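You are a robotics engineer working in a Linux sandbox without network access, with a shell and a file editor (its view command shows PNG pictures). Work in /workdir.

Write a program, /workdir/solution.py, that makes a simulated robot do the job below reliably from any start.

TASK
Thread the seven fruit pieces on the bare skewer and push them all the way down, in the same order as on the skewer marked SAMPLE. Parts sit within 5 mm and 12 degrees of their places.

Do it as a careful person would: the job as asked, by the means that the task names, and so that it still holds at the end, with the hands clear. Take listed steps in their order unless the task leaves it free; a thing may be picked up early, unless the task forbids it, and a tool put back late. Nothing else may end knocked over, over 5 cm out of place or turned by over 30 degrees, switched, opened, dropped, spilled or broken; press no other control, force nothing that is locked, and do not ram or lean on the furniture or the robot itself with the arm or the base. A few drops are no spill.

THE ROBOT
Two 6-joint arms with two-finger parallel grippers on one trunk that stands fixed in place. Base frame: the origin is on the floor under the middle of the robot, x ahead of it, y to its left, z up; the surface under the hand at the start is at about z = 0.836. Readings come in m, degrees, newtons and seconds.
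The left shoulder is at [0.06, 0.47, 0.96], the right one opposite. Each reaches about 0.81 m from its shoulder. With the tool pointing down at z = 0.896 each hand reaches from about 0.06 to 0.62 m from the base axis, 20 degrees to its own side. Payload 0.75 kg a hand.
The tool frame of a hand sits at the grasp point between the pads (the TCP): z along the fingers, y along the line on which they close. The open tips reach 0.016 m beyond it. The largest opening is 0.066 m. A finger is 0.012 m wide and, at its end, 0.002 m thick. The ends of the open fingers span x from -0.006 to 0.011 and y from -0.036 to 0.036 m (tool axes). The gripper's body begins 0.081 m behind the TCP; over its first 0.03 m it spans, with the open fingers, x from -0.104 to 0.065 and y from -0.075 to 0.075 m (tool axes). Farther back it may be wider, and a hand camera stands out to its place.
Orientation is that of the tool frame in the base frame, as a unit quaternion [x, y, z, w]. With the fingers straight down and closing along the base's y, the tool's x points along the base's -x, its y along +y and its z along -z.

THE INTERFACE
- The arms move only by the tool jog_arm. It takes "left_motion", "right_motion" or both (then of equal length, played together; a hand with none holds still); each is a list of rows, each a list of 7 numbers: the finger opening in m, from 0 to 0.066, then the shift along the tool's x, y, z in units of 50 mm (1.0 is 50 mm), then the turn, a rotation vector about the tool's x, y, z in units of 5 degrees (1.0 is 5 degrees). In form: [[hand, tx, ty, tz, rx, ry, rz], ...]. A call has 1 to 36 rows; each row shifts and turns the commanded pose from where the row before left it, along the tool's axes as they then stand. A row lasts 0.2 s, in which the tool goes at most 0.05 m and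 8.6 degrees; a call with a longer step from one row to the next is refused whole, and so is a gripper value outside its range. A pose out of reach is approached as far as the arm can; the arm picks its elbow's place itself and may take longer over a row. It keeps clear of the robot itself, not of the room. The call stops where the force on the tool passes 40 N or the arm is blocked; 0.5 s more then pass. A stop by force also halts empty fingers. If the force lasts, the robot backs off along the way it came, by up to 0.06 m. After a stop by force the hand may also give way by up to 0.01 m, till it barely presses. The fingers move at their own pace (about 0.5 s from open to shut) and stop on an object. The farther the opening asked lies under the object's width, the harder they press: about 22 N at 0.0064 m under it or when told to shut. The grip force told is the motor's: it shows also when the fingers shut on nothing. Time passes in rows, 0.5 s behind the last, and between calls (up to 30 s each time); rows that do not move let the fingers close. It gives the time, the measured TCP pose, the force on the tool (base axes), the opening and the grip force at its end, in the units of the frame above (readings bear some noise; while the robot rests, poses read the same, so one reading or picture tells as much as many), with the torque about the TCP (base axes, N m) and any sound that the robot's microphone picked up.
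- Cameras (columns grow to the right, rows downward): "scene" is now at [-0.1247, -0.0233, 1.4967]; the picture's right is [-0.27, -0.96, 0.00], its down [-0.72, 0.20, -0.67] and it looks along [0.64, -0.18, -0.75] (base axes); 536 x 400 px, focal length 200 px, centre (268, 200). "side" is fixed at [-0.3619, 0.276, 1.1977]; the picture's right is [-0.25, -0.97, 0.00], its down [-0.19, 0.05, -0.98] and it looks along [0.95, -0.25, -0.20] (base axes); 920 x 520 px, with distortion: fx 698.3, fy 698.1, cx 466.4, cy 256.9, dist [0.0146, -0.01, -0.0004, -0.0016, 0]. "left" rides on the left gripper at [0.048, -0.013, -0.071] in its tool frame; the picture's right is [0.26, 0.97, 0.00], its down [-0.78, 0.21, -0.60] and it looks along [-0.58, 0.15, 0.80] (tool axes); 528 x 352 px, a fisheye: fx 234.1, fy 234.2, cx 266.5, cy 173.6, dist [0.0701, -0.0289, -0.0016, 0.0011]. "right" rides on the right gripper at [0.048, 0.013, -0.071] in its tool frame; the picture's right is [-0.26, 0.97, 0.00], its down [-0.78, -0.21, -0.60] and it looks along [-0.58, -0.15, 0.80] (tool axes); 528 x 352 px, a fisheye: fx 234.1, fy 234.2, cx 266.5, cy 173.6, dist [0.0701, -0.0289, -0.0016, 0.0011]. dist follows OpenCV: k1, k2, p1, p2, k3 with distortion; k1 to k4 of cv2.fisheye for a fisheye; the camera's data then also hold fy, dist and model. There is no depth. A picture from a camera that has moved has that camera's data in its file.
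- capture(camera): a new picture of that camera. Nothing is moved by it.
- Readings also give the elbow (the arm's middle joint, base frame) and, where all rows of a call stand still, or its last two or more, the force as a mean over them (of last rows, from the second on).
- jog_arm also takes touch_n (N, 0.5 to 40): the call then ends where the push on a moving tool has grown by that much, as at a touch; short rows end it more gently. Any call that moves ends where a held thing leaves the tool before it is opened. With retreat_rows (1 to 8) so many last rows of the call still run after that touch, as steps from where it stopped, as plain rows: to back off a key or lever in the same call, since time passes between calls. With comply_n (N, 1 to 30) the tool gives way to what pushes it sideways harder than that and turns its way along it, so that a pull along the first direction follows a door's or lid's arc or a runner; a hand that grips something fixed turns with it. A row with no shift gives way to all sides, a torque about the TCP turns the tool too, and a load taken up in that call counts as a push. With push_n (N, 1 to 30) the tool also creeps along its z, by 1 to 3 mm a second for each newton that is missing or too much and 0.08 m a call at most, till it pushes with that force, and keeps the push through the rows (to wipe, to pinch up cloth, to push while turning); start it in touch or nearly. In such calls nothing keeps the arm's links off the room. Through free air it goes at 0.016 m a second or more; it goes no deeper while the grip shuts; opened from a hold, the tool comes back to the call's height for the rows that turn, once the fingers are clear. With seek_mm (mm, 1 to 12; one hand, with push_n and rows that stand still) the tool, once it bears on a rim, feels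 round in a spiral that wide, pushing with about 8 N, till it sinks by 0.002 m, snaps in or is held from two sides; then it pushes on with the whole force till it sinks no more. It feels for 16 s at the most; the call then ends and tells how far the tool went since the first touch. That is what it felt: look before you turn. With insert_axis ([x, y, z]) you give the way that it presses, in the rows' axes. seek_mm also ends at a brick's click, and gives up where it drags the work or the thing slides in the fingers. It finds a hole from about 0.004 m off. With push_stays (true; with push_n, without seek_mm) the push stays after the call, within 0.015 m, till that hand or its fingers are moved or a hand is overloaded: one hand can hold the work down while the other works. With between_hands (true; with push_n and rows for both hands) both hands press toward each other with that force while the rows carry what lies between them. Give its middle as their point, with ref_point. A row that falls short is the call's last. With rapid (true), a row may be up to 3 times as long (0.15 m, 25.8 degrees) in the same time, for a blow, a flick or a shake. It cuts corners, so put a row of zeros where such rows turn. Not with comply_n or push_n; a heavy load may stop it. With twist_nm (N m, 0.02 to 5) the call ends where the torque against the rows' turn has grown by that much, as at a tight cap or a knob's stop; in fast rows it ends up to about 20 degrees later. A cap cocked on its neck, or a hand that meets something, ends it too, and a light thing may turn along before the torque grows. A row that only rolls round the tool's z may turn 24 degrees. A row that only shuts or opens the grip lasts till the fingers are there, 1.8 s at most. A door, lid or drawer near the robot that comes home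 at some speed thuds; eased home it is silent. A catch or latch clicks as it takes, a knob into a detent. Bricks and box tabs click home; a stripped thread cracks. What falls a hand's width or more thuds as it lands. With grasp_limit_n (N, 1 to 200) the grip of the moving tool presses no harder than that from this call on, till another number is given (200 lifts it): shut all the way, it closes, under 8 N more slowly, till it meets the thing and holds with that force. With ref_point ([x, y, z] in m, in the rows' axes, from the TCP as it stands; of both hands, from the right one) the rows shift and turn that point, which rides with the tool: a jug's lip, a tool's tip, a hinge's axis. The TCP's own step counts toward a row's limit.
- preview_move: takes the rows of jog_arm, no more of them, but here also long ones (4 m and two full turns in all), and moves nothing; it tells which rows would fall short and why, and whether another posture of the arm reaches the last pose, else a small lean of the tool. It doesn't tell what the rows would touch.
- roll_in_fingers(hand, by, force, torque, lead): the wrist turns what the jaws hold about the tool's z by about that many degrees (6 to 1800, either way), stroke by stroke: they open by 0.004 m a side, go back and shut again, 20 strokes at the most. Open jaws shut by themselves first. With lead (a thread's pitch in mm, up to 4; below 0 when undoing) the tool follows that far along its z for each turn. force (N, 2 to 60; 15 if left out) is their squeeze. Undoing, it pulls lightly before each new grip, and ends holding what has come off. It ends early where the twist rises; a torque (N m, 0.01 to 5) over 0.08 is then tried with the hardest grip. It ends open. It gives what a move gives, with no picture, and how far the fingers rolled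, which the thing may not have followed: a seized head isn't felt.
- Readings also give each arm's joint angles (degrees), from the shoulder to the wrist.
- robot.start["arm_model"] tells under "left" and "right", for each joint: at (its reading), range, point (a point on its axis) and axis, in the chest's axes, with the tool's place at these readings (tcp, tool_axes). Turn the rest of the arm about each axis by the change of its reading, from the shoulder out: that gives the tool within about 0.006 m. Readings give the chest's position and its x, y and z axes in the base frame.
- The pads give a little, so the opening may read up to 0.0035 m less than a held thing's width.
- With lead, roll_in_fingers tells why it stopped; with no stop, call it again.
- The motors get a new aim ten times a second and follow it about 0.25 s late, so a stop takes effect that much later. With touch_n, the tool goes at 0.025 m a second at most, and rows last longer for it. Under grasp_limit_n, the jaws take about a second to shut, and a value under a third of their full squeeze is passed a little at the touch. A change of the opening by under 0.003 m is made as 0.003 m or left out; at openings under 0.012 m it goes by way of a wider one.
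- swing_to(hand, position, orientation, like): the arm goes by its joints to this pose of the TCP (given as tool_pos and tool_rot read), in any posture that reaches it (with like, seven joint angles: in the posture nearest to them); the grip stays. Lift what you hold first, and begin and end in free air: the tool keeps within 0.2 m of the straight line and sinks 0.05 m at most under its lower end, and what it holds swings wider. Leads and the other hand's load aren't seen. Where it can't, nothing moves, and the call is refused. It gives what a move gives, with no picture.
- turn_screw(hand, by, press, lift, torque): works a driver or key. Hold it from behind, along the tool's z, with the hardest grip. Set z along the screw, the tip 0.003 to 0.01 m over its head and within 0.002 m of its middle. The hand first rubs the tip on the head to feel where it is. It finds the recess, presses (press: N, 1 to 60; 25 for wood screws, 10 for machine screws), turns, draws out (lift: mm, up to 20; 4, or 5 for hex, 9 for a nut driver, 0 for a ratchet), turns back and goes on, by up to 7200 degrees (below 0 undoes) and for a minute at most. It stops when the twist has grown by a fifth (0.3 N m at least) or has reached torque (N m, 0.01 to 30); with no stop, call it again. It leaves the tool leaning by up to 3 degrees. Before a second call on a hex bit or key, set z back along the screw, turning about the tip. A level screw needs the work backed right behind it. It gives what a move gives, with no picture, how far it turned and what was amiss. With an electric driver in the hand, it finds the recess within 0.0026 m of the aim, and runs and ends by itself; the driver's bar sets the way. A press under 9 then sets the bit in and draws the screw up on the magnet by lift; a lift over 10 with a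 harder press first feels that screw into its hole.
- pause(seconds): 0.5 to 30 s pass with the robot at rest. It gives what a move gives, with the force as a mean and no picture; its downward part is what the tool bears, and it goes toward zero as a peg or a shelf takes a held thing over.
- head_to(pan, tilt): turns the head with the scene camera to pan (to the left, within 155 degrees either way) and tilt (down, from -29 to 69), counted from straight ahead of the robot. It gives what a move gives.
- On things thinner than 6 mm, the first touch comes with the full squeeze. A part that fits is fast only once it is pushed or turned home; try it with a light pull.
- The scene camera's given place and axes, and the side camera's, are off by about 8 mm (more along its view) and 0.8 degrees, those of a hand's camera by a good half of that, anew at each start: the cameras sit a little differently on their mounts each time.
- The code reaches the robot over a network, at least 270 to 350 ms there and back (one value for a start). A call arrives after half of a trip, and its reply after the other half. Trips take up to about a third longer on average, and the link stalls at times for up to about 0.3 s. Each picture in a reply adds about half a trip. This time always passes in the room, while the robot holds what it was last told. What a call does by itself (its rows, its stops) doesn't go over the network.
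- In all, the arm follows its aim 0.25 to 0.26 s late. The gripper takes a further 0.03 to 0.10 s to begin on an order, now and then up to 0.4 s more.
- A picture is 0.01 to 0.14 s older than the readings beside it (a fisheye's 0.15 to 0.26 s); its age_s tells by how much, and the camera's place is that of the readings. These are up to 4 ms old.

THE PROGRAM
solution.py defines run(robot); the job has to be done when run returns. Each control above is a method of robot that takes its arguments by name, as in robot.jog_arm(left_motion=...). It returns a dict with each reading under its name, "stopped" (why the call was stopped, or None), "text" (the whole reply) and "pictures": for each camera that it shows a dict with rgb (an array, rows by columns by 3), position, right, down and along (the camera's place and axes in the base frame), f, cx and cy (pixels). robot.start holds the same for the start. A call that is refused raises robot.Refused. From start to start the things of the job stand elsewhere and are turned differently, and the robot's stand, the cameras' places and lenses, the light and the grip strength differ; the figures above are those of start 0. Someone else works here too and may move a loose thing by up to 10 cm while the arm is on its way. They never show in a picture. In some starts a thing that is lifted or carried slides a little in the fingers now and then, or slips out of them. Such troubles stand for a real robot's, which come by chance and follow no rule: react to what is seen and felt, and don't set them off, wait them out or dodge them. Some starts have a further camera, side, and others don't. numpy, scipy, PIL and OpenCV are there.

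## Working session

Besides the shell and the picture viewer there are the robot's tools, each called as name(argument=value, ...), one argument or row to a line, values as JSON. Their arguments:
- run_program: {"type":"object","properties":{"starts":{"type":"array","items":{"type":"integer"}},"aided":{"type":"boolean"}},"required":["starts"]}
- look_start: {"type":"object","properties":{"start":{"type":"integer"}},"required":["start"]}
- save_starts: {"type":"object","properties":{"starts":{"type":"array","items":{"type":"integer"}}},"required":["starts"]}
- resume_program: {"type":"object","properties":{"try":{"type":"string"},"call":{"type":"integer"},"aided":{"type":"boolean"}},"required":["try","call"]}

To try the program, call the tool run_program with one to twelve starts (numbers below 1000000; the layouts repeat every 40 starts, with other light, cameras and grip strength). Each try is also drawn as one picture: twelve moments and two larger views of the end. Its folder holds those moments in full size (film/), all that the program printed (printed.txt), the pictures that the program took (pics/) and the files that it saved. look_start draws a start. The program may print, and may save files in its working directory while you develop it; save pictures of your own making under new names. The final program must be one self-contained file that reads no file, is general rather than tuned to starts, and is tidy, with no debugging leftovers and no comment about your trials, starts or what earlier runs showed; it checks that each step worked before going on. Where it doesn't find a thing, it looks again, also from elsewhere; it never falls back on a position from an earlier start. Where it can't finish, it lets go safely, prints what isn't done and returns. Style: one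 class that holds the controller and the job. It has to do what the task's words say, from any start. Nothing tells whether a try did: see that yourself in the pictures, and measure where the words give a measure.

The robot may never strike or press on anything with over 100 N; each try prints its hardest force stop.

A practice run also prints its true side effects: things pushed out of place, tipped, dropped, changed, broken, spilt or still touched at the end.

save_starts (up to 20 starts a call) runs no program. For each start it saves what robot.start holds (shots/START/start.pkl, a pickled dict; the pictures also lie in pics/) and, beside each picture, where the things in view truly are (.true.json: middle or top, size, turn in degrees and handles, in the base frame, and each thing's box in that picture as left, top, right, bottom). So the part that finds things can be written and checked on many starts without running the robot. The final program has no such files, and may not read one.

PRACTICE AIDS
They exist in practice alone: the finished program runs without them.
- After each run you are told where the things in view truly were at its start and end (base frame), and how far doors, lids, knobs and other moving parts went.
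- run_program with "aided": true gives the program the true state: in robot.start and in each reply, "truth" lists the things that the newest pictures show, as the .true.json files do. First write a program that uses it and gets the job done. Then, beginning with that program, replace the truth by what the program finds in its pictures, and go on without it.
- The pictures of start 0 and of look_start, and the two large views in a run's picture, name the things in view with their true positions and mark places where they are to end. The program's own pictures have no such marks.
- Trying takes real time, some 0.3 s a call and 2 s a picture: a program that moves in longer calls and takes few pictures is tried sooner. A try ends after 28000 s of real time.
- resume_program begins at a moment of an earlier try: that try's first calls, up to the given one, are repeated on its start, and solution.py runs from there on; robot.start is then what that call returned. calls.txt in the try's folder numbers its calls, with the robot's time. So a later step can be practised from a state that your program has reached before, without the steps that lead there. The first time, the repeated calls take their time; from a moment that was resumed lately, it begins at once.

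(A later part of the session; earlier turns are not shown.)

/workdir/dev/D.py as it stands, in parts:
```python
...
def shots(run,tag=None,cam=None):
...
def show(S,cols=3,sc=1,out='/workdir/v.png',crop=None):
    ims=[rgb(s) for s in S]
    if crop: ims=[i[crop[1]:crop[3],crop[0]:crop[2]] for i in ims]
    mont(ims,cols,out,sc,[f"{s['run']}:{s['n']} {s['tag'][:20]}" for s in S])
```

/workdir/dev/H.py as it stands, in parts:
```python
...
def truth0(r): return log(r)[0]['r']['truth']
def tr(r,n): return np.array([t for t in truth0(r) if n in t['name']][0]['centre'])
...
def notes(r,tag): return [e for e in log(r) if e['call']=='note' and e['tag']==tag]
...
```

run_program(
  starts=[66,1034,106,1009,1030,1016,1047,1025,1027,1013,1020,1038],
  aided=true,
)

```text
start 66: the program ran to its end; ended at 921 s after 463 calls; force stops 0; side effects: none; picture: runs/032_start66/film.png
truly, at the start (base frame, m): pineapple half with the bare skewer middle [0.44, -0.13, 0.955], turned -90.0 degrees; pineapple wedge middle [0.407, 0.227, 0.85], turned 104.0 degrees; watermelon cube middle [0.501, 0.162, 0.858], turned 117.0 degrees; banana slice middle [0.387, 0.098, 0.858], turned 145.0 degrees; pineapple wedge middle [0.323, 0.114, 0.852], turned -46.0 degrees; honeydew cube middle [0.546, 0.024, 0.852], turned 131.0 degrees; watermelon cube middle [0.302, 0.028, 0.847], turned 90.0 degrees; pineapple wedge middle [0.364, -0.033, 0.855], turned -79.0 degrees; small white fruit board middle [0.43, 0.075, 0.844], turned -90.0 degrees; ice lolly mould middle [0.617, 0.155, 0.888], turned -90.0 degrees; ice lolly mould middle [0.617, 0.215, 0.888], turned -90.0 degrees; ice lolly mould middle [0.617, 0.275, 0.888], turned -90.0 degrees; sample fruit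 skewer middle [0.452, -0.333, 0.955], turned -91.0 degrees; lolly mould stand middle [0.64, 0.215, 0.863], turned -90.0 degrees; ice lolly mould middle [0.663, 0.155, 0.888], turned -90.0 degrees; ice lolly mould middle [0.663, 0.215, 0.888], turned -90.0 degrees
truly, at the end (base frame, m): pineapple half with the bare skewer middle [0.44, -0.13, 0.955], turned -90.0 degrees; pineapple wedge middle [0.44, -0.131, 1.029], turned -50.0 degrees; watermelon cube middle [0.44, -0.13, 0.934], turned 47.0 degrees; banana slice middle [0.44, -0.13, 0.953], turned 142.0 degrees; pineapple wedge middle [0.441, -0.131, 0.972], turned -36.0 degrees; honeydew cube middle [0.44, -0.13, 0.991], turned 130.0 degrees; watermelon cube middle [0.44, -0.13, 1.01], turned -137.0 degrees; pineapple wedge middle [0.441, -0.131, 0.915], turned -38.0 degrees; sample fruit skewer middle [0.452, -0.333, 0.955], turned -91.0 degrees; small white fruit board middle [0.429, 0.076, 0.844], turned -90.0 degrees; ice lolly mould middle [0.617, 0.275, 0.888], turned -90.0 degrees; ice lolly mould middle [0.617, 0.215, 0.888], turned -90.0 degrees; dial middle [0.62, -0.49, 0.888], turned to 0.0 degrees (shut 0.0, open 355.0)
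truly, parts that move: dial turns from 0 (shut) to 355 (open) degrees: 0 at the start, 0 to 0 on the way, 0 at the end; kitchen scale tare button slides from 0 (shut) to 2 (open) mm: -0 at the start, -0 to -0 on the way, -0 at the end; blender speed dial turns from 0 (shut) to 120 (open) degrees: 0 at the start, 0 to 0 on the way, 0 at the end
229 no pineapple where one was seen.
All seven pieces are on the skewer and pushed down.

start 1034: the program ran to its end; ended at 1005 s after 469 calls; force stops 0; side effects: none; picture: runs/032_start1034/film.png
truly, at the start (base frame, m): pineapple half with the bare skewer middle [0.426, -0.161, 0.955], turned -90.0 degrees; pineapple wedge middle [0.394, 0.189, 0.85], turned 162.0 degrees; watermelon cube middle [0.351, 0.089, 0.858], turned 67.0 degrees; banana slice middle [0.489, 0.105, 0.858], turned 7.0 degrees; pineapple wedge middle [0.497, 0.179, 0.856], turned 144.0 degrees; honeydew cube middle [0.446, -0.016, 0.858], turned -142.0 degrees; watermelon cube middle [0.325, -0.076, 0.846], turned 90.0 degrees; pineapple wedge middle [0.424, 0.099, 0.858], turned -5.0 degrees; small white fruit board middle [0.43, 0.075, 0.844], turned -90.0 degrees; sample fruit skewer middle [0.455, -0.33, 0.955], turned -90.0 degrees; measuring jug middle [0.645, -0.115, 0.913], turned -110.0 degrees; kitchen scale tare button middle [0.574, -0.365, 0.859], slid to -0.0 (shut 0.0, open 0.002); ice lolly mould middle [0.617, 0.155, 0.888], turned -90.0 degrees; lolly stick middle [0.624, -0.002, 0.844], turned -89.0 degrees; ice lolly mould middle [0.617, 0.215, 0.888], turned -90.0 degrees; lolly stick middle [0.623, 0.042, 0.844], turned -91.0 degrees
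truly, at the end (base frame, m): pineapple half with the bare skewer middle [0.426, -0.161, 0.955], turned -90.0 degrees; pineapple wedge middle [0.425, -0.16, 1.03], turned 134.0 degrees; watermelon cube middle [0.426, -0.161, 0.935], turned 26.0 degrees; banana slice middle [0.426, -0.161, 0.954], turned -17.0 degrees; pineapple wedge middle [0.425, -0.16, 0.973], turned 143.0 degrees; honeydew cube middle [0.426, -0.161, 0.992], turned -134.0 degrees; watermelon cube middle [0.426, -0.161, 1.011], turned 26.0 degrees; pineapple wedge middle [0.427, -0.162, 0.916], turned -42.0 degrees; sample fruit skewer middle [0.455, -0.33, 0.955], turned -90.0 degrees; small white fruit board middle [0.43, 0.075, 0.844], turned -90.0 degrees; kitchen scale tare button middle [0.574, -0.365, 0.859], slid to -0.0 (shut 0.0, open 0.002); ice lolly mould middle [0.617, 0.275, 0.888], turned -90.0 degrees; dial middle [0.62, -0.49, 0.888], turned to 0.0 degrees (shut 0.0, open 355.0)
truly, parts that move: kitchen scale tare button slides from 0 (shut) to 2 (open) mm: -0 at the start, -0 to -0 on the way, -0 at the end; dial turns from 0 (shut) to 355 (open) degrees: 0 at the start, 0 to 0 on the way, 0 at the end; blender speed dial turns from 0 (shut) to 120 (open) degrees: 0 at the start, 0 to 0 on the way, 0 at the end
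370 the pictures disagree on how the pineapple lies.
388 the pictures disagree on how the pineapple lies.
410 the pineapple is not seen in the fingers.
All seven pieces are on the skewer and pushed down.

start 106: the program ran to its end; ended at 933 s after 456 calls; force stops 0; side effects: none; picture: runs/032_start106/film.png
truly, at the start (base frame, m): pineapple half with the bare skewer middle [0.44, -0.13, 0.955], turned -90.0 degrees; pineapple wedge middle [0.407, 0.227, 0.85], turned 104.0 degrees; watermelon cube middle [0.501, 0.162, 0.858], turned 117.0 degrees; banana slice middle [0.387, 0.098, 0.858], turned 145.0 degrees; pineapple wedge middle [0.323, 0.114, 0.852], turned -46.0 degrees; honeydew cube middle [0.546, 0.024, 0.852], turned 131.0 degrees; watermelon cube middle [0.302, 0.028, 0.847], turned 90.0 degrees; pineapple wedge middle [0.364, -0.033, 0.855], turned -79.0 degrees; small white fruit board middle [0.43, 0.075, 0.844], turned -90.0 degrees; sample fruit skewer middle [0.452, -0.333, 0.955], turned -91.0 degrees; ice lolly mould middle [0.617, 0.155, 0.888], turned -90.0 degrees; ice lolly mould middle [0.617, 0.215, 0.888], turned -90.0 degrees; measuring jug middle [0.645, -0.115, 0.913], turned -110.0 degrees; ice lolly mould middle [0.617, 0.275, 0.888], turned -90.0 degrees; lolly stick middle [0.625, 0.072, 0.844], turned -90.0 degrees; lolly stick middle [0.623, 0.042, 0.844], turned -91.0 degrees
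truly, at the end (base frame, m): pineapple half with the bare skewer middle [0.44, -0.13, 0.955], turned -90.0 degrees; pineapple wedge middle [0.441, -0.131, 0.972], turned -35.0 degrees; watermelon cube middle [0.44, -0.13, 0.934], turned 123.0 degrees; banana slice middle [0.441, -0.13, 0.953], turned 145.0 degrees; pineapple wedge middle [0.441, -0.131, 1.029], turned -35.0 degrees; honeydew cube middle [0.44, -0.13, 0.991], turned 130.0 degrees; watermelon cube middle [0.44, -0.13, 1.01], turned -140.0 degrees; pineapple wedge middle [0.441, -0.131, 0.915], turned -40.0 degrees; sample fruit skewer middle [0.452, -0.333, 0.955], turned -91.0 degrees; small white fruit board middle [0.429, 0.074, 0.844], turned -90.0 degrees; kitchen scale tare button middle [0.574, -0.365, 0.859], slid to -0.0 (shut 0.0, open 0.002); ice lolly mould middle [0.617, 0.275, 0.888], turned -90.0 degrees; ice lolly mould middle [0.617, 0.215, 0.888], turned -90.0 degrees; pineapple chunk middle [0.612, 0.437, 0.859], turned -42.0 degrees
truly, parts that move: kitchen scale tare button slides from 0 (shut) to 2 (open) mm: -0 at the start, -0 to -0 on the way, -0 at the end; dial turns from 0 (shut) to 355 (open) degrees: 0 at the start, 0 to 0 on the way, 0 at the end
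All seven pieces are on the skewer and pushed down.

start 1009: the program ran to its end; ended at 927 s after 454 calls; force stops 0; side effects: none; picture: runs/032_start1009/film.png
truly, at the start (base frame, m): pineapple half with the bare skewer middle [0.44, -0.13, 0.955], turned -90.0 degrees; pineapple wedge middle [0.509, 0.181, 0.856], turned 163.0 degrees; watermelon cube middle [0.393, 0.153, 0.858], turned -171.0 degrees; banana slice middle [0.45, 0.209, 0.85], turned 117.0 degrees; pineapple wedge middle [0.368, -0.036, 0.855], turned -66.0 degrees; honeydew cube middle [0.459, 0.019, 0.858], turned -136.0 degrees; watermelon cube middle [0.509, -0.037, 0.854], turned 41.0 degrees; pineapple wedge middle [0.42, 0.093, 0.858], turned -150.0 degrees; small white fruit board middle [0.43, 0.075, 0.844], turned -90.0 degrees; sample fruit skewer middle [0.433, -0.328, 0.955], turned -96.0 degrees; ice lolly mould middle [0.617, 0.155, 0.888], turned -90.0 degrees; ice lolly mould middle [0.617, 0.215, 0.888], turned -90.0 degrees; measuring jug middle [0.645, -0.115, 0.913], turned -110.0 degrees; lolly stick middle [0.625, 0.072, 0.844], turned -90.0 degrees; lolly stick middle [0.623, 0.042, 0.844], turned -91.0 degrees; lolly stick middle [0.627, 0.057, 0.844], turned -89.0 degrees
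truly, at the end (base frame, m): pineapple half with the bare skewer middle [0.44, -0.13, 0.955], turned -90.0 degrees; pineapple wedge middle [0.439, -0.129, 0.915], turned 134.0 degrees; watermelon cube middle [0.44, -0.13, 1.01], turned 142.0 degrees; banana slice middle [0.44, -0.13, 0.953], turned -87.0 degrees; pineapple wedge middle [0.441, -0.13, 1.029], turned -37.0 degrees; honeydew cube middle [0.44, -0.13, 0.991], turned -144.0 degrees; watermelon cube middle [0.44, -0.13, 0.934], turned 44.0 degrees; pineapple wedge middle [0.439, -0.129, 0.972], turned 142.0 degrees; sample fruit skewer middle [0.433, -0.328, 0.955], turned -96.0 degrees; small white fruit board middle [0.43, 0.076, 0.844], turned -90.0 degrees; kitchen scale tare button middle [0.574, -0.365, 0.859], slid to -0.0 (shut 0.0, open 0.002); ice lolly mould middle [0.617, 0.275, 0.888], turned -90.0 degrees; dial middle [0.62, -0.49, 0.888], turned to 0.0 degrees (shut 0.0, open 355.0); ice lolly mould middle [0.617, 0.215, 0.888], turned -90.0 degrees; pineapple chunk middle [0.612, 0.437, 0.859], turned -42.0 degrees
truly, parts that move: kitchen scale tare button slides from 0 (shut) to 2 (open) mm: -0 at the start, -0 to -0 on the way, -0 at the end; dial turns from 0 (shut) to 355 (open) degrees: 0 at the start, 0 to 0 on the way, 0 at the end
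All seven pieces are on the skewer and pushed down.

start 1030: the program ran to its end; ended at 853 s after 423 calls; force stops 0; side effects: none; picture: runs/032_start1030/film.png
truly, at the start (base frame, m): pineapple half with the bare skewer middle [0.44, -0.18, 0.955], turned -90.0 degrees; pineapple wedge middle [0.338, 0.003, 0.858], turned -177.0 degrees; watermelon cube middle [0.453, 0.12, 0.858], turned -153.0 degrees; banana slice middle [0.333, 0.155, 0.85], turned -151.0 degrees; pineapple wedge middle [0.533, 0.142, 0.85], turned -151.0 degrees; honeydew cube middle [0.471, 0.175, 0.85], turned 82.0 degrees; watermelon cube middle [0.53, -0.07, 0.854], turned -10.0 degrees; pineapple wedge middle [0.311, -0.051, 0.85], turned 154.0 degrees; small white fruit board middle [0.43, 0.025, 0.844], turned -90.0 degrees; sample fruit skewer middle [0.461, -0.379, 0.955], turned -92.0 degrees; ice lolly mould middle [0.617, 0.105, 0.888], turned -90.0 degrees; ice lolly mould middle [0.617, 0.165, 0.888], turned -90.0 degrees; ice lolly mould middle [0.617, 0.225, 0.888], turned -90.0 degrees; measuring jug middle [0.645, -0.165, 0.913], turned -110.0 degrees; lolly stick middle [0.625, 0.022, 0.844], turned -90.0 degrees; lolly stick middle [0.627, 0.007, 0.844], turned -89.0 degrees
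truly, at the end (base frame, m): pineapple half with the bare skewer middle [0.44, -0.181, 0.955], turned -90.0 degrees; pineapple wedge middle [0.439, -0.181, 1.029], turned 143.0 degrees; watermelon cube middle [0.44, -0.181, 0.934], turned -157.0 degrees; banana slice middle [0.44, -0.181, 0.953], turned 159.0 degrees; pineapple wedge middle [0.44, -0.182, 0.915], turned -61.0 degrees; honeydew cube middle [0.44, -0.181, 0.991], turned -36.0 degrees; watermelon cube middle [0.44, -0.181, 1.01], turned 58.0 degrees; pineapple wedge middle [0.439, -0.18, 0.972], turned 141.0 degrees; sample fruit skewer middle [0.461, -0.379, 0.955], turned -92.0 degrees; kitchen scale tare button middle [0.574, -0.415, 0.859], slid to -0.0 (shut 0.0, open 0.002); pineapple chunk middle [0.612, 0.387, 0.859], turned -42.0 degrees; ice lolly mould middle [0.617, 0.225, 0.888], turned -90.0 degrees; small white fruit board middle [0.429, 0.025, 0.844], turned -91.0 degrees
truly, parts that move: kitchen scale tare button slides from 0 (shut) to 2 (open) mm: -0 at the start, -0 to -0 on the way, -0 at the end; dial turns from 0 (shut) to 355 (open) degrees: 0 at the start, 0 to 0 on the way, 0 at the end; blender speed dial turns from 0 (shut) to 120 (open) degrees: 0 at the start, 0 to 0 on the way, 0 at the end
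All seven pieces are on the skewer and pushed down.

start 1016: the program ran to its end; ended at 895 s after 436 calls; force stops 0; side effects: none; picture: runs/032_start1016/film.png
truly, at the start (base frame, m): pineapple half with the bare skewer middle [0.461, -0.247, 0.955], turned 2.0 degrees; pineapple wedge middle [0.323, -0.121, 0.852], turned 60.0 degrees; watermelon cube middle [0.427, -0.094, 0.858], turned 124.0 degrees; banana slice middle [0.343, -0.187, 0.85], turned 175.0 degrees; pineapple wedge middle [0.355, 0.098, 0.85], turned -109.0 degrees; honeydew cube middle [0.547, -0.03, 0.852], turned 62.0 degrees; watermelon cube middle [0.497, 0.112, 0.85], turned 49.0 degrees; pineapple wedge middle [0.546, 0.041, 0.85], turned 173.0 degrees; small white fruit board middle [0.43, -0.025, 0.844], turned -90.0 degrees; ice lolly mould middle [0.617, 0.055, 0.888], turned -90.0 degrees; ice lolly mould middle [0.617, 0.115, 0.888], turned -90.0 degrees; ice lolly mould middle [0.617, 0.175, 0.888], turned -90.0 degrees; lolly mould stand middle [0.64, 0.115, 0.863], turned -90.0 degrees; ice lolly mould middle [0.663, 0.055, 0.888], turned -90.0 degrees; lolly stick middle [0.625, -0.028, 0.844], turned -90.0 degrees; ice lolly mould middle [0.663, 0.115, 0.888], turned -90.0 degrees
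truly, at the end (base frame, m): pineapple half with the bare skewer middle [0.462, -0.246, 0.955], turned 2.0 degrees; pineapple wedge middle [0.461, -0.246, 1.029], turned 120.0 degrees; watermelon cube middle [0.462, -0.246, 0.933], turned -163.0 degrees; banana slice middle [0.462, -0.247, 0.952], turned -66.0 degrees; pineapple wedge middle [0.462, -0.247, 0.971], turned -80.0 degrees; honeydew cube middle [0.462, -0.246, 0.99], turned 107.0 degrees; watermelon cube middle [0.462, -0.246, 1.009], turned 44.0 degrees; pineapple wedge middle [0.461, -0.246, 0.914], turned 127.0 degrees; sample fruit skewer middle [0.454, -0.429, 0.955], turned -86.0 degrees; kitchen scale tare button middle [0.574, -0.465, 0.859], slid to -0.0 (shut 0.0, open 0.002); pineapple chunk middle [0.612, 0.337, 0.859], turned -42.0 degrees; pineapple chunk middle [0.617, 0.391, 0.862], turned 3.0 degrees
truly, parts that move: kitchen scale tare button slides from 0 (shut) to 2 (open) mm: -0 at the start, -0 to -0 on the way, -0 at the end; dial turns from 0 (shut) to 355 (open) degrees: 0 at the start, 0 to 0 on the way, 0 at the end; blender speed dial turns from 0 (shut) to 120 (open) degrees: 0 at the start, 0 to 0 on the way, 0 at the end
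All seven pieces are on the skewer and pushed down.

start 1047: the program ran to its end; ended at 895 s after 460 calls; force stops 0; side effects: none; picture: runs/032_start1047/film.png
truly, at the start (base frame, m): pineapple half with the bare skewer middle [0.44, -0.03, 0.955], turned -90.0 degrees; pineapple wedge middle [0.405, 0.063, 0.854], turned -86.0 degrees; watermelon cube middle [0.426, 0.173, 0.858], turned 123.0 degrees; banana slice middle [0.322, 0.218, 0.852], turned -85.0 degrees; pineapple wedge middle [0.34, 0.059, 0.85], turned -47.0 degrees; honeydew cube middle [0.498, 0.328, 0.85], turned -118.0 degrees; watermelon cube middle [0.459, 0.099, 0.858], turned 35.0 degrees; pineapple wedge middle [0.342, 0.319, 0.85], turned -51.0 degrees; sample fruit skewer middle [0.439, -0.221, 0.955], turned -90.0 degrees; small white fruit board middle [0.43, 0.175, 0.844], turned -90.0 degrees; ice lolly mould middle [0.617, 0.255, 0.888], turned -90.0 degrees; kitchen scale tare button middle [0.574, -0.265, 0.859], slid to -0.0 (shut 0.0, open 0.002); measuring jug middle [0.645, -0.015, 0.913], turned -110.0 degrees; ice lolly mould middle [0.617, 0.315, 0.888], turned -90.0 degrees; lolly stick middle [0.625, 0.172, 0.844], turned -90.0 degrees; lolly stick middle [0.624, 0.142, 0.844], turned -91.0 degrees
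truly, at the end (base frame, m): pineapple half with the bare skewer middle [0.44, -0.03, 0.955], turned -90.0 degrees; pineapple wedge middle [0.441, -0.03, 0.972], turned -35.0 degrees; watermelon cube middle [0.44, -0.03, 0.934], turned 139.0 degrees; banana slice middle [0.44, -0.03, 0.953], turned -69.0 degrees; pineapple wedge middle [0.441, -0.031, 0.915], turned -37.0 degrees; honeydew cube middle [0.44, -0.03, 0.991], turned -143.0 degrees; watermelon cube middle [0.44, -0.03, 1.01], turned 46.0 degrees; pineapple wedge middle [0.439, -0.029, 1.029], turned 145.0 degrees; sample fruit skewer middle [0.439, -0.221, 0.955], turned -90.0 degrees; small white fruit board middle [0.429, 0.173, 0.844], turned -90.0 degrees; ice lolly mould middle [0.617, 0.315, 0.888], turned -90.0 degrees; ice lolly mould middle [0.617, 0.375, 0.888], turned -90.0 degrees; ice lolly mould middle [0.617, 0.255, 0.888], turned -90.0 degrees; dial middle [0.62, -0.39, 0.888], turned to 0.0 degrees (shut 0.0, open 355.0); kitchen scale tare button middle [0.574, -0.265, 0.859], slid to -0.0 (shut 0.0, open 0.002)
truly, parts that move: kitchen scale tare button slides from 0 (shut) to 2 (open) mm: -0 at the start, -0 to -0 on the way, -0 at the end; dial turns from 0 (shut) to 355 (open) degrees: 0 at the start, 0 to 0 on the way, 0 at the end
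All seven pieces are on the skewer and pushed down.

start 1025: the program ran to its end; ended at 1505 s after 610 calls; force stops 0; side effects: none; picture: runs/032_start1025/film.png
truly, at the start (base frame, m): pineapple half with the bare skewer middle [0.49, -0.08, 0.955], turned -90.0 degrees; pineapple wedge middle [0.592, 0.23, 0.85], turned -164.0 degrees; watermelon cube middle [0.484, 0.112, 0.858], turned -33.0 degrees; banana slice middle [0.424, 0.041, 0.858], turned -11.0 degrees; pineapple wedge middle [0.402, 0.206, 0.858], turned 170.0 degrees; honeydew cube middle [0.541, 0.052, 0.858], turned -145.0 degrees; watermelon cube middle [0.365, -0.013, 0.848], turned -18.0 degrees; pineapple wedge middle [0.587, 0.078, 0.851], turned 94.0 degrees; sample fruit skewer middle [0.48, -0.286, 0.955], turned -92.0 degrees; small white fruit board middle [0.48, 0.125, 0.844], turned -90.0 degrees
truly, at the end (base frame, m): pineapple half with the bare skewer middle [0.49, -0.08, 0.955], turned -90.0 degrees; pineapple wedge middle [0.489, -0.079, 0.916], turned 143.0 degrees; watermelon cube middle [0.49, -0.08, 0.935], turned -45.0 degrees; banana slice middle [0.49, -0.08, 0.954], turned 13.0 degrees; pineapple wedge middle [0.489, -0.079, 1.03], turned 126.0 degrees; honeydew cube middle [0.49, -0.08, 0.992], turned -135.0 degrees; watermelon cube middle [0.49, -0.08, 1.011], turned 143.0 degrees; pineapple wedge middle [0.491, -0.081, 0.973], turned -36.0 degrees; sample fruit skewer middle [0.48, -0.286, 0.955], turned -92.0 degrees; small white fruit board middle [0.477, 0.125, 0.844], turned -90.0 degrees
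truly, parts that move: kitchen scale tare button slides from 0 (shut) to 2 (open) mm: -0 at the start, -0 to -0 on the way, -0 at the end; dial turns from 0 (shut) to 355 (open) degrees: 0 at the start, 0 to 0 on the way, 0 at the end
227 the pictures disagree on how the pineapple lies.
240 the pictures disagree on how the pineapple lies.
259 the pictures disagree on how the pineapple lies.
272 the pictures disagree on how the pineapple lies.
291 the pictures disagree on how the pineapple lies.
304 the pictures disagree on how the pineapple lies.
322 the pictures disagree on how the pineapple lies.
339 the pineapple is not seen in the fingers.
545 the pictures disagree on how the pineapple lies.
All seven pieces are on the skewer and pushed down.

start 1027: the program ran to its end; ended at 964 s after 498 calls; force stops 0; side effects: none; picture: runs/032_start1027/film.png
truly, at the start (base frame, m): pineapple half with the bare skewer middle [0.44, -0.13, 0.955], turned -90.0 degrees; pineapple wedge middle [0.345, -0.033, 0.855], turned -133.0 degrees; watermelon cube middle [0.512, 0.205, 0.85], turned 0.0 degrees; banana slice middle [0.356, 0.087, 0.858], turned -22.0 degrees; pineapple wedge middle [0.498, 0.028, 0.858], turned 69.0 degrees; honeydew cube middle [0.462, 0.209, 0.85], turned 18.0 degrees; watermelon cube middle [0.322, 0.163, 0.852], turned -61.0 degrees; pineapple wedge middle [0.513, 0.149, 0.858], turned -67.0 degrees; small white fruit board middle [0.43, 0.075, 0.844], turned -90.0 degrees; sample fruit skewer middle [0.416, -0.329, 0.955], turned -91.0 degrees; ice lolly mould middle [0.617, 0.155, 0.888], turned -90.0 degrees; ice lolly mould middle [0.617, 0.215, 0.888], turned -90.0 degrees; measuring jug middle [0.645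, -0.115, 0.913], turned -110.0 degrees; lolly stick middle [0.625, 0.072, 0.844], turned -90.0 degrees; lolly stick middle [0.623, 0.042, 0.844], turned -91.0 degrees; lolly stick middle [0.627, 0.057, 0.844], turned -89.0 degrees
truly, at the end (base frame, m): pineapple half with the bare skewer middle [0.503, -0.145, 0.955], turned -91.0 degrees; pineapple wedge middle [0.503, -0.146, 1.03], turned -64.0 degrees; watermelon cube middle [0.503, -0.145, 1.011], turned -50.0 degrees; banana slice middle [0.503, -0.145, 0.954], turned -38.0 degrees; pineapple wedge middle [0.503, -0.144, 0.916], turned 97.0 degrees; honeydew cube middle [0.503, -0.145, 0.992], turned 15.0 degrees; watermelon cube middle [0.503, -0.145, 0.935], turned -46.0 degrees; pineapple wedge middle [0.504, -0.145, 0.973], turned -36.0 degrees; sample fruit skewer middle [0.416, -0.329, 0.955], turned -91.0 degrees; small white fruit board middle [0.429, 0.075, 0.844], turned -90.0 degrees; ice lolly mould middle [0.617, 0.275, 0.888], turned -90.0 degrees; dial middle [0.62, -0.49, 0.888], turned to 0.0 degrees (shut 0.0, open 355.0)
truly, parts that move: dial turns from 0 (shut) to 355 (open) degrees: 0 at the start, 0 to 0 on the way, 0 at the end; kitchen scale tare button slides from 0 (shut) to 2 (open) mm: -0 at the start, -0 to -0 on the way, -0 at the end; blender speed dial turns from 0 (shut) to 120 (open) degrees: 0 at the start, 0 to 0 on the way, 0 at the end
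All seven pieces are on the skewer and pushed down.

start 1013: the program ran to its end; ended at 909 s after 459 calls; force stops 0; side effects: none; picture: runs/032_start1013/film.png
truly, at the start (base frame, m): pineapple half with the bare skewer middle [0.44, -0.13, 0.955], turned -90.0 degrees; pineapple wedge middle [0.524, 0.113, 0.858], turned -77.0 degrees; watermelon cube middle [0.317, 0.018, 0.846], turned 180.0 degrees; banana slice middle [0.446, 0.111, 0.858], turned -161.0 degrees; pineapple wedge middle [0.493, -0.035, 0.854], turned -78.0 degrees; honeydew cube middle [0.365, -0.005, 0.858], turned -106.0 degrees; watermelon cube middle [0.428, 0.213, 0.85], turned -51.0 degrees; pineapple wedge middle [0.369, 0.216, 0.85], turned -12.0 degrees; small white fruit board middle [0.43, 0.075, 0.844], turned -90.0 degrees; sample fruit skewer middle [0.423, -0.329, 0.955], turned -87.0 degrees; ice lolly mould middle [0.617, 0.155, 0.888], turned -90.0 degrees; ice lolly mould middle [0.617, 0.215, 0.888], turned -90.0 degrees; lolly stick middle [0.625, 0.072, 0.844], turned -90.0 degrees; measuring jug middle [0.645, -0.115, 0.913], turned -110.0 degrees; lolly stick middle [0.623, 0.042, 0.844], turned -91.0 degrees; lolly stick middle [0.627, 0.057, 0.844], turned -89.0 degrees
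truly, at the end (base frame, m): pineapple half with the bare skewer middle [0.441, -0.13, 0.955], turned -90.0 degrees; pineapple wedge middle [0.441, -0.13, 0.916], turned -40.0 degrees; watermelon cube middle [0.441, -0.129, 1.011], turned 138.0 degrees; banana slice middle [0.441, -0.13, 0.954], turned -164.0 degrees; pineapple wedge middle [0.441, -0.13, 0.973], turned -35.0 degrees; honeydew cube middle [0.441, -0.129, 0.992], turned -38.0 degrees; watermelon cube middle [0.441, -0.13, 0.935], turned -144.0 degrees; pineapple wedge middle [0.441, -0.13, 1.03], turned -44.0 degrees; sample fruit skewer middle [0.423, -0.329, 0.955], turned -87.0 degrees; small white fruit board middle [0.431, 0.073, 0.844], turned -90.0 degrees; kitchen scale tare button middle [0.574, -0.365, 0.859], slid to -0.0 (shut 0.0, open 0.002); ice lolly mould middle [0.617, 0.275, 0.888], turned -90.0 degrees; ice lolly mould middle [0.617, 0.215, 0.888], turned -90.0 degrees; pineapple chunk middle [0.612, 0.437, 0.859], turned -42.0 degrees
truly, parts that move: kitchen scale tare button slides from 0 (shut) to 2 (open) mm: -0 at the start, -0 to -0 on the way, -0 at the end; dial turns from 0 (shut) to 355 (open) degrees: 0 at the start, 0 to 0 on the way, 0 at the end
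All seven pieces are on the skewer and pushed down.

start 1020: the program ran to its end; ended at 780 s after 405 calls; force stops 0; side effects: none; picture: runs/032_start1020/film.png
truly, at the start (base frame, m): pineapple half with the bare skewer middle [0.44, -0.18, 0.955], turned -90.0 degrees; pineapple wedge middle [0.425, -0.072, 0.858], turned 5.0 degrees; watermelon cube middle [0.319, 0.091, 0.854], turned -161.0 degrees; banana slice middle [0.385, 0.177, 0.85], turned -13.0 degrees; pineapple wedge middle [0.327, -0.133, 0.849], turned 149.0 degrees; honeydew cube middle [0.417, 0.059, 0.858], turned 21.0 degrees; watermelon cube middle [0.31, -0.001, 0.85], turned -51.0 degrees; pineapple wedge middle [0.516, 0.038, 0.858], turned 90.0 degrees; small white fruit board middle [0.43, 0.025, 0.844], turned -90.0 degrees; sample fruit skewer middle [0.438, -0.428, 0.955], turned -95.0 degrees; ice lolly mould middle [0.617, 0.105, 0.888], turned -90.0 degrees; ice lolly mould middle [0.617, 0.165, 0.888], turned -90.0 degrees; measuring jug middle [0.645, -0.165, 0.913], turned -110.0 degrees; lolly stick middle [0.625, 0.022, 0.844], turned -90.0 degrees; lolly stick middle [0.623, -0.008, 0.844], turned -91.0 degrees; lolly stick middle [0.627, 0.007, 0.844], turned -89.0 degrees
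truly, at the end (base frame, m): pineapple half with the bare skewer middle [0.44, -0.18, 0.955], turned -90.0 degrees; pineapple wedge middle [0.439, -0.179, 0.915], turned 124.0 degrees; watermelon cube middle [0.44, -0.18, 1.01], turned -154.0 degrees; banana slice middle [0.44, -0.18, 0.953], turned -43.0 degrees; pineapple wedge middle [0.439, -0.179, 1.029], turned 127.0 degrees; honeydew cube middle [0.44, -0.18, 0.991], turned -35.0 degrees; watermelon cube middle [0.44, -0.18, 0.934], turned -55.0 degrees; pineapple wedge middle [0.44, -0.179, 0.972], turned 104.0 degrees; sample fruit skewer middle [0.438, -0.428, 0.955], turned -95.0 degrees; kitchen scale tare button middle [0.574, -0.415, 0.859], slid to -0.0 (shut 0.0, open 0.002); ice lolly mould middle [0.617, 0.225, 0.888], turned -90.0 degrees; pineapple chunk middle [0.612, 0.387, 0.859], turned -42.0 degrees; small white fruit board middle [0.43, 0.025, 0.844], turned -90.0 degrees
truly, parts that move: kitchen scale tare button slides from 0 (shut) to 2 (open) mm: -0 at the start, -0 to -0 on the way, -0 at the end; dial turns from 0 (shut) to 355 (open) degrees: 0 at the start, 0 to 0 on the way, 0 at the end
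All seven pieces are on the skewer and pushed down.

start 1038: the program ran to its end; ended at 1011 s after 502 calls; force stops 0; side effects: stick dish is still touched; picture: runs/032_start1038/film.png
truly, at the start (base frame, m): pineapple half with the bare skewer middle [0.456, -0.168, 0.955], turned -90.0 degrees; pineapple wedge middle [0.375, 0.074, 0.858], turned 94.0 degrees; watermelon cube middle [0.366, -0.083, 0.853], turned -90.0 degrees; banana slice middle [0.339, -0.127, 0.847], turned -11.0 degrees; pineapple wedge middle [0.458, -0.03, 0.858], turned 55.0 degrees; honeydew cube middle [0.474, 0.12, 0.858], turned 144.0 degrees; watermelon cube middle [0.415, 0.135, 0.854], turned 92.0 degrees; pineapple wedge middle [0.543, 0.026, 0.847], turned 92.0 degrees; sample fruit skewer middle [0.398, -0.332, 0.955], turned -90.0 degrees; small white fruit board middle [0.43, 0.025, 0.844], turned -90.0 degrees; ice lolly mould middle [0.617, 0.105, 0.888], turned -90.0 degrees; ice lolly mould middle [0.617, 0.165, 0.888], turned -90.0 degrees; measuring jug middle [0.645, -0.165, 0.913], turned -110.0 degrees; ice lolly mould middle [0.617, 0.225, 0.888], turned -90.0 degrees; kitchen scale tare button middle [0.574, -0.415, 0.859], slid to -0.0 (shut 0.0, open 0.002); lolly stick middle [0.625, 0.022, 0.844], turned -90.0 degrees
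truly, at the end (base frame, m): pineapple half with the bare skewer middle [0.457, -0.168, 0.955], turned -90.0 degrees; pineapple wedge middle [0.456, -0.168, 0.972], turned 144.0 degrees; watermelon cube middle [0.457, -0.169, 1.01], turned 40.0 degrees; banana slice middle [0.457, -0.168, 0.953], turned -70.0 degrees; pineapple wedge middle [0.456, -0.168, 0.915], turned 132.0 degrees; honeydew cube middle [0.457, -0.168, 0.991], turned 143.0 degrees; watermelon cube middle [0.457, -0.168, 0.934], turned 37.0 degrees; pineapple wedge middle [0.538, 0.026, 0.847], turned 93.0 degrees; lolly stick middle [0.619, 0.013, 0.844], turned -104.0 degrees; lolly stick middle [0.618, -0.002, 0.844], turned -104.0 degrees; lolly stick middle [0.613, -0.017, 0.844], turned -104.0 degrees; small dish middle [0.61, -0.023, 0.844], turned -105.0 degrees; lolly stick middle [0.606, -0.029, 0.844], turned -103.0 degrees; lolly stick middle [0.603, -0.044, 0.844], turned -105.0 degrees; lolly stick middle [0.597, -0.057, 0.844], turned -103.0 degrees; ice lolly mould middle [0.617, 0.105, 0.888], turned -90.0 degrees
truly, parts that move: kitchen scale tare button slides from 0 (shut) to 2 (open) mm: -0 at the start, -0 to -0 on the way, -0 at the end; dial turns from 0 (shut) to 355 (open) degrees: 0 at the start, 0 to 0 on the way, 0 at the end
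366 the fingers did not get round the pineapple.
378 the fingers did not get round the pineapple.
391 the fingers did not get round the pineapple.
400 the fingers did not get round the pineapple.
422 the fingers did not get round the pineapple.
448 the fingers did not get round the pineapple.
468 the fingers did not get round the pineapple.
480 the fingers did not get round the pineapple.
489 the fingers did not get round the pineapple.
502 the fingers did not get round the pineapple.
```

```bash
cd /workdir/dev; python3 L.py 32s1038 350 510 | cut -c1-330; echo; python3 L.py 32s1025 205 360 | cut -c1-300; python3 - <<'EOF'
from H import *
for r in ('32s1038','32s1025','32s1034'):
    j=notes(r,'step')[1]['job']; print(r,'board',j['board'].centre,tr(r,'board'),'far_x',j['far_x'],[(h,np.degrees(a.offset).round(1)) for h,a in j['arm'].items()])
print([ (t['name'],t['centre'],t['yaw'],t['tilt'],t['size']) for t in truth0('32s1038') if ('wedge' in t['name'] and t['centre'][0]>.5) or 'dish' in t['name']])
EOF
```

```text
 w40
--356 n6  |360r q1.28 t15 Gr44/2 |362r q0.96 t24 |362r q1.07 t24 Gr44/6.. |366r q0.85 t24[4.5 -3.3 9.0] !!the fingers did not get round the pineapple.
--367 n6  |369r q1.27 t12 Gr44/4 |371r q0.90 t26 |371r q1.02 t27 Gr44/10. |374r q0.88 t26[10.8 0.9 -1.0]. |378r q0.99 t25[8.0 6.3 -1.4] !!the fingers did not get round the pineapple.
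--379 n6  |381r q1.25 t12 Gr44/2 |383r q1.02 t26 Gr44/6.. |387r q0.81 t25[5.2 -2.2 7.3]. |391r q0.95 t23[7.6 2.8 1.0] !!the fingers did not get round the pineapple.
--392 n6  |395r q1.25 t14 Gr48/-2 |397r q1.01 t24 Gr44/6. |400r q0.92 t25[7.8 -1.6 7.1] !!the fingers did not get round the pineapple.
--401 n6  |403r q1.29 t11 Gl40/6 |406l q1.11 t24 Gr40/10 |410r q1.02 t23 Gr44/36 |412r q1.12 t14 Gr44/4 |414r q1.10 t23 Gr44/8.. |418r q0.91 t24[5.8 0.4 5.3]. |422r q0.94 t25[4.4 -0.8 5.5] !!the fingers did not get round the pineapple.
--423 n6 
--427 n6  |430r q1.27 t23 Gl32/-4 |433l q1.13 t22 Gr40/4 |436r q1.12 t25 Gr44/8.. |440r q0.84 t24[3.9 -1.6 7.0]. |444r q0.92 t25[3.5 -0.2 4.2]. |448r q0.92 t25[4.5 -2.6 3.7] !!the fingers did not get round the pineapple.
--449 n6 
--452 n6  |454r q1.27 t18 Gr48/-2 |456r q0.89 t25 |456r q1.02 t26 Gr44/8.. |460r q0.86 t25[5.8 0.5 2.3]. |464r q0.92 t25[4.5 0.6 3.5]. |468r q0.93 t27[6.8 1.2 0.9] !!the fingers did not get round the pineapple.
--469 n6  |471r q1.27 t12 Gr48/-2 |473r q0.97 t24 |473r q1.03 t24 Gr44/6. |476r q0.87 t25[5.8 1.4 1.6]. |480r q0.93 t25[4.8 -0.2 2.8] !!the fingers did not get round the pineapple.
--481 n6  |483r q1.29 t17 Gr40/6 |485r q1.17 t24 Gr44/6.. |489r q0.82 t24[6.2 -3.6 8.5] !!the fingers did not get round the pineapple.
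--490 n6  |493r q1.28 t16 Gr48/-0 |495r q0.94 t23 |495r q1.04 t27 Gr44/6. |498r q0.85 t25[6.2 0.5 1.7]. |502r q0.91 t26[4.3 1.4 3.5] !!the fingers did not get round the pineapple.

 w40
--209 n3  |213r q1.26 t5 Gl12/-96 |216l q1.24 t4 Gr52/74 |221r q1.21 t3 Gl48/78 |224l q1.31 t2 Gr52/70 |227r q1.15 t2 Gl48/74 !!the pictures disagree on how the pineapple lies.
--228 n3  |232l q0.91 t40 |232l q1.00 t85 Gl52/10 |234l q0.89 t58 |234l q0.95 t58 Gl36/-16 |236l q0.91 t81 |236l q0.91 t81 Gl48/-60 |238l q0.81 t22 |238l q0.82 t21 Gl36/6 |240l q0.96 t79 |240l q0.96 t79 Gl48/-60 !!the pictures disagree on how the pineapple lies.
--241 n3  |245r q1.26 t4 Gl12/-96 |248l q1.22 t4 Gr52/74 |252r q1.18 t2 Gl48/78 |255l q1.32 t2 Gr52/70 |259r q1.16 t2 Gl48/74 !!the pictures disagree on how the pineapple lies.
--260 n3  |264l q0.98 t85 |264l q0.99 t85 Gl52/12 |266l q0.88 t69 |266l q0.81 t60 Gl48/-56 |268l q0.84 t20 |268l q0.91 t76 Gl36/8 |270l q0.95 t78 |270l q0.95 t78 Gl48/-58 |272l q0.82 t20 |272l q0.82 t82 Gl36/8 !!the pictures disagree on how the pineapple lies.
--273 n3  |277r q1.26 t6 Gl20/-98 |280l q1.22 t3 Gr52/74 |284r q1.19 t2 Gl48/76 |287l q1.32 t2 Gr52/72 |291r q1.18 t3 Gl48/76 !!the pictures disagree on how the pineapple lies.
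--292 n3  |296l q0.94 t82 |296l q0.82 t36 Gl40/-64 |298l q0.94 t80 |298l q0.88 t86 Gl48/8 |300l q0.83 t69 |300l q0.89 t65 Gl28/-46 |302l q0.97 t84 |302l q0.95 t9 Gl52/12 |304l q0.86 t70 |304l q0.91 t60 Gl52/-58 !!the pictures disagree on how the pineapple lies.
--305 n3  |309r q1.25 t5 Gl20/-100 |312l q1.22 t3 Gr52/74 |316r q1.20 t2 Gl48/76 |319l q1.32 t2 Gr52/70 |322r q1.17 t2 Gl48/74 !!the pictures disagree on how the pineapple lies.
--323 n3  |327l q0.94 t83 |327l q0.94 t83 Gl40/-64 |329l q0.91 t87 |329l q0.99 t82 Gl44/-66. |332l q0.74 t81[1.7 -0.1 3.6]. |336l q0.75 t80[2.0 -0.1 2.9] w25 |339l q0.55 t88[-0.3 0.2 5.1] !!the pineapple is not seen in the fingers. w18
--340 n3 . w40
--345 n3  |349r q1.17 t88 Gl4/-154 |352l q0.89 t88 |352l q1.04 t87 Gl4/-152. |355l q1.03 t87[-0.5 -0.4 0.6] w32 |358l q0.83 t88[-0.8 0.4 -0.3]
--358 n3 
32s1038 board [0.426 0.015 0.848] [0.43  0.025 0.844] far_x 0.5863137640972245 [('left', array([-1.3,  0.3, -0.6,  0.5, -0.8,  4.4])), ('right', array([-0.1, -0.2,  0.3, -2. ,  3.2,  0.6]))]
32s1025 board [0.478 0.123 0.848] [0.48  0.125 0.844] far_x 0.6377675255678845 [('left', array([ 0.9,  0. , -0.1, -1.7,  1.4,  3.5])), ('right', array([-0.1,  0. , -0. ,  0.9, -0.3,  2.7]))]
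32s1034 board [0.431 0.066 0.848] [0.43  0.075 0.844] far_x 0.591052132403505 [('left', array([-1.2,  0.3, -0.3,  0.9, -2.5,  1.2])), ('right', array([-0.6,  0.3,  0.1, -1.7,  1.6,  0.1]))]
[('pineapple wedge', [0.543, 0.026, 0.847], 92.0, 25, [0.032, 0.034, 0.019])]
```

```bash
cd /workdir/dev; python3 - <<'EOF'
from H import *
S=[s for s in shots('32s1038') if 355<s['n']<505]
print([(s['n'],s['cam'][0]) for s in S])
show(S[:12],4,.8)
EOF
```

```text
[(360, 'r'), (362, 'r'), (366, 'r'), (369, 'r'), (371, 'r'), (374, 'r'), (378, 'r'), (381, 'r'), (383, 'r'), (387, 'r'), (391, 'r'), (395, 'r'), (397, 'r'), (400, 'r'), (403, 'r'), (406, 'l'), (410, 'r'), (412, 'r'), (414, 'r'), (418, 'r'), (422, 'r'), (427, 'l'), (430, 'r'), (433, 'l'), (436, 'r'), (440, 'r'), (444, 'r'), (448, 'r'), (452, 'r'), (454, 'r'), (456, 'r'), (460, 'r'), (464, 'r'), (468, 'r'), (471, 'r'), (473, 'r'), (476, 'r'), (480, 'r'), (483, 'r'), (485, 'r'), (489, 'r'), (493, 'r'), (495, 'r'), (498, 'r'), (502, 'r')]
```

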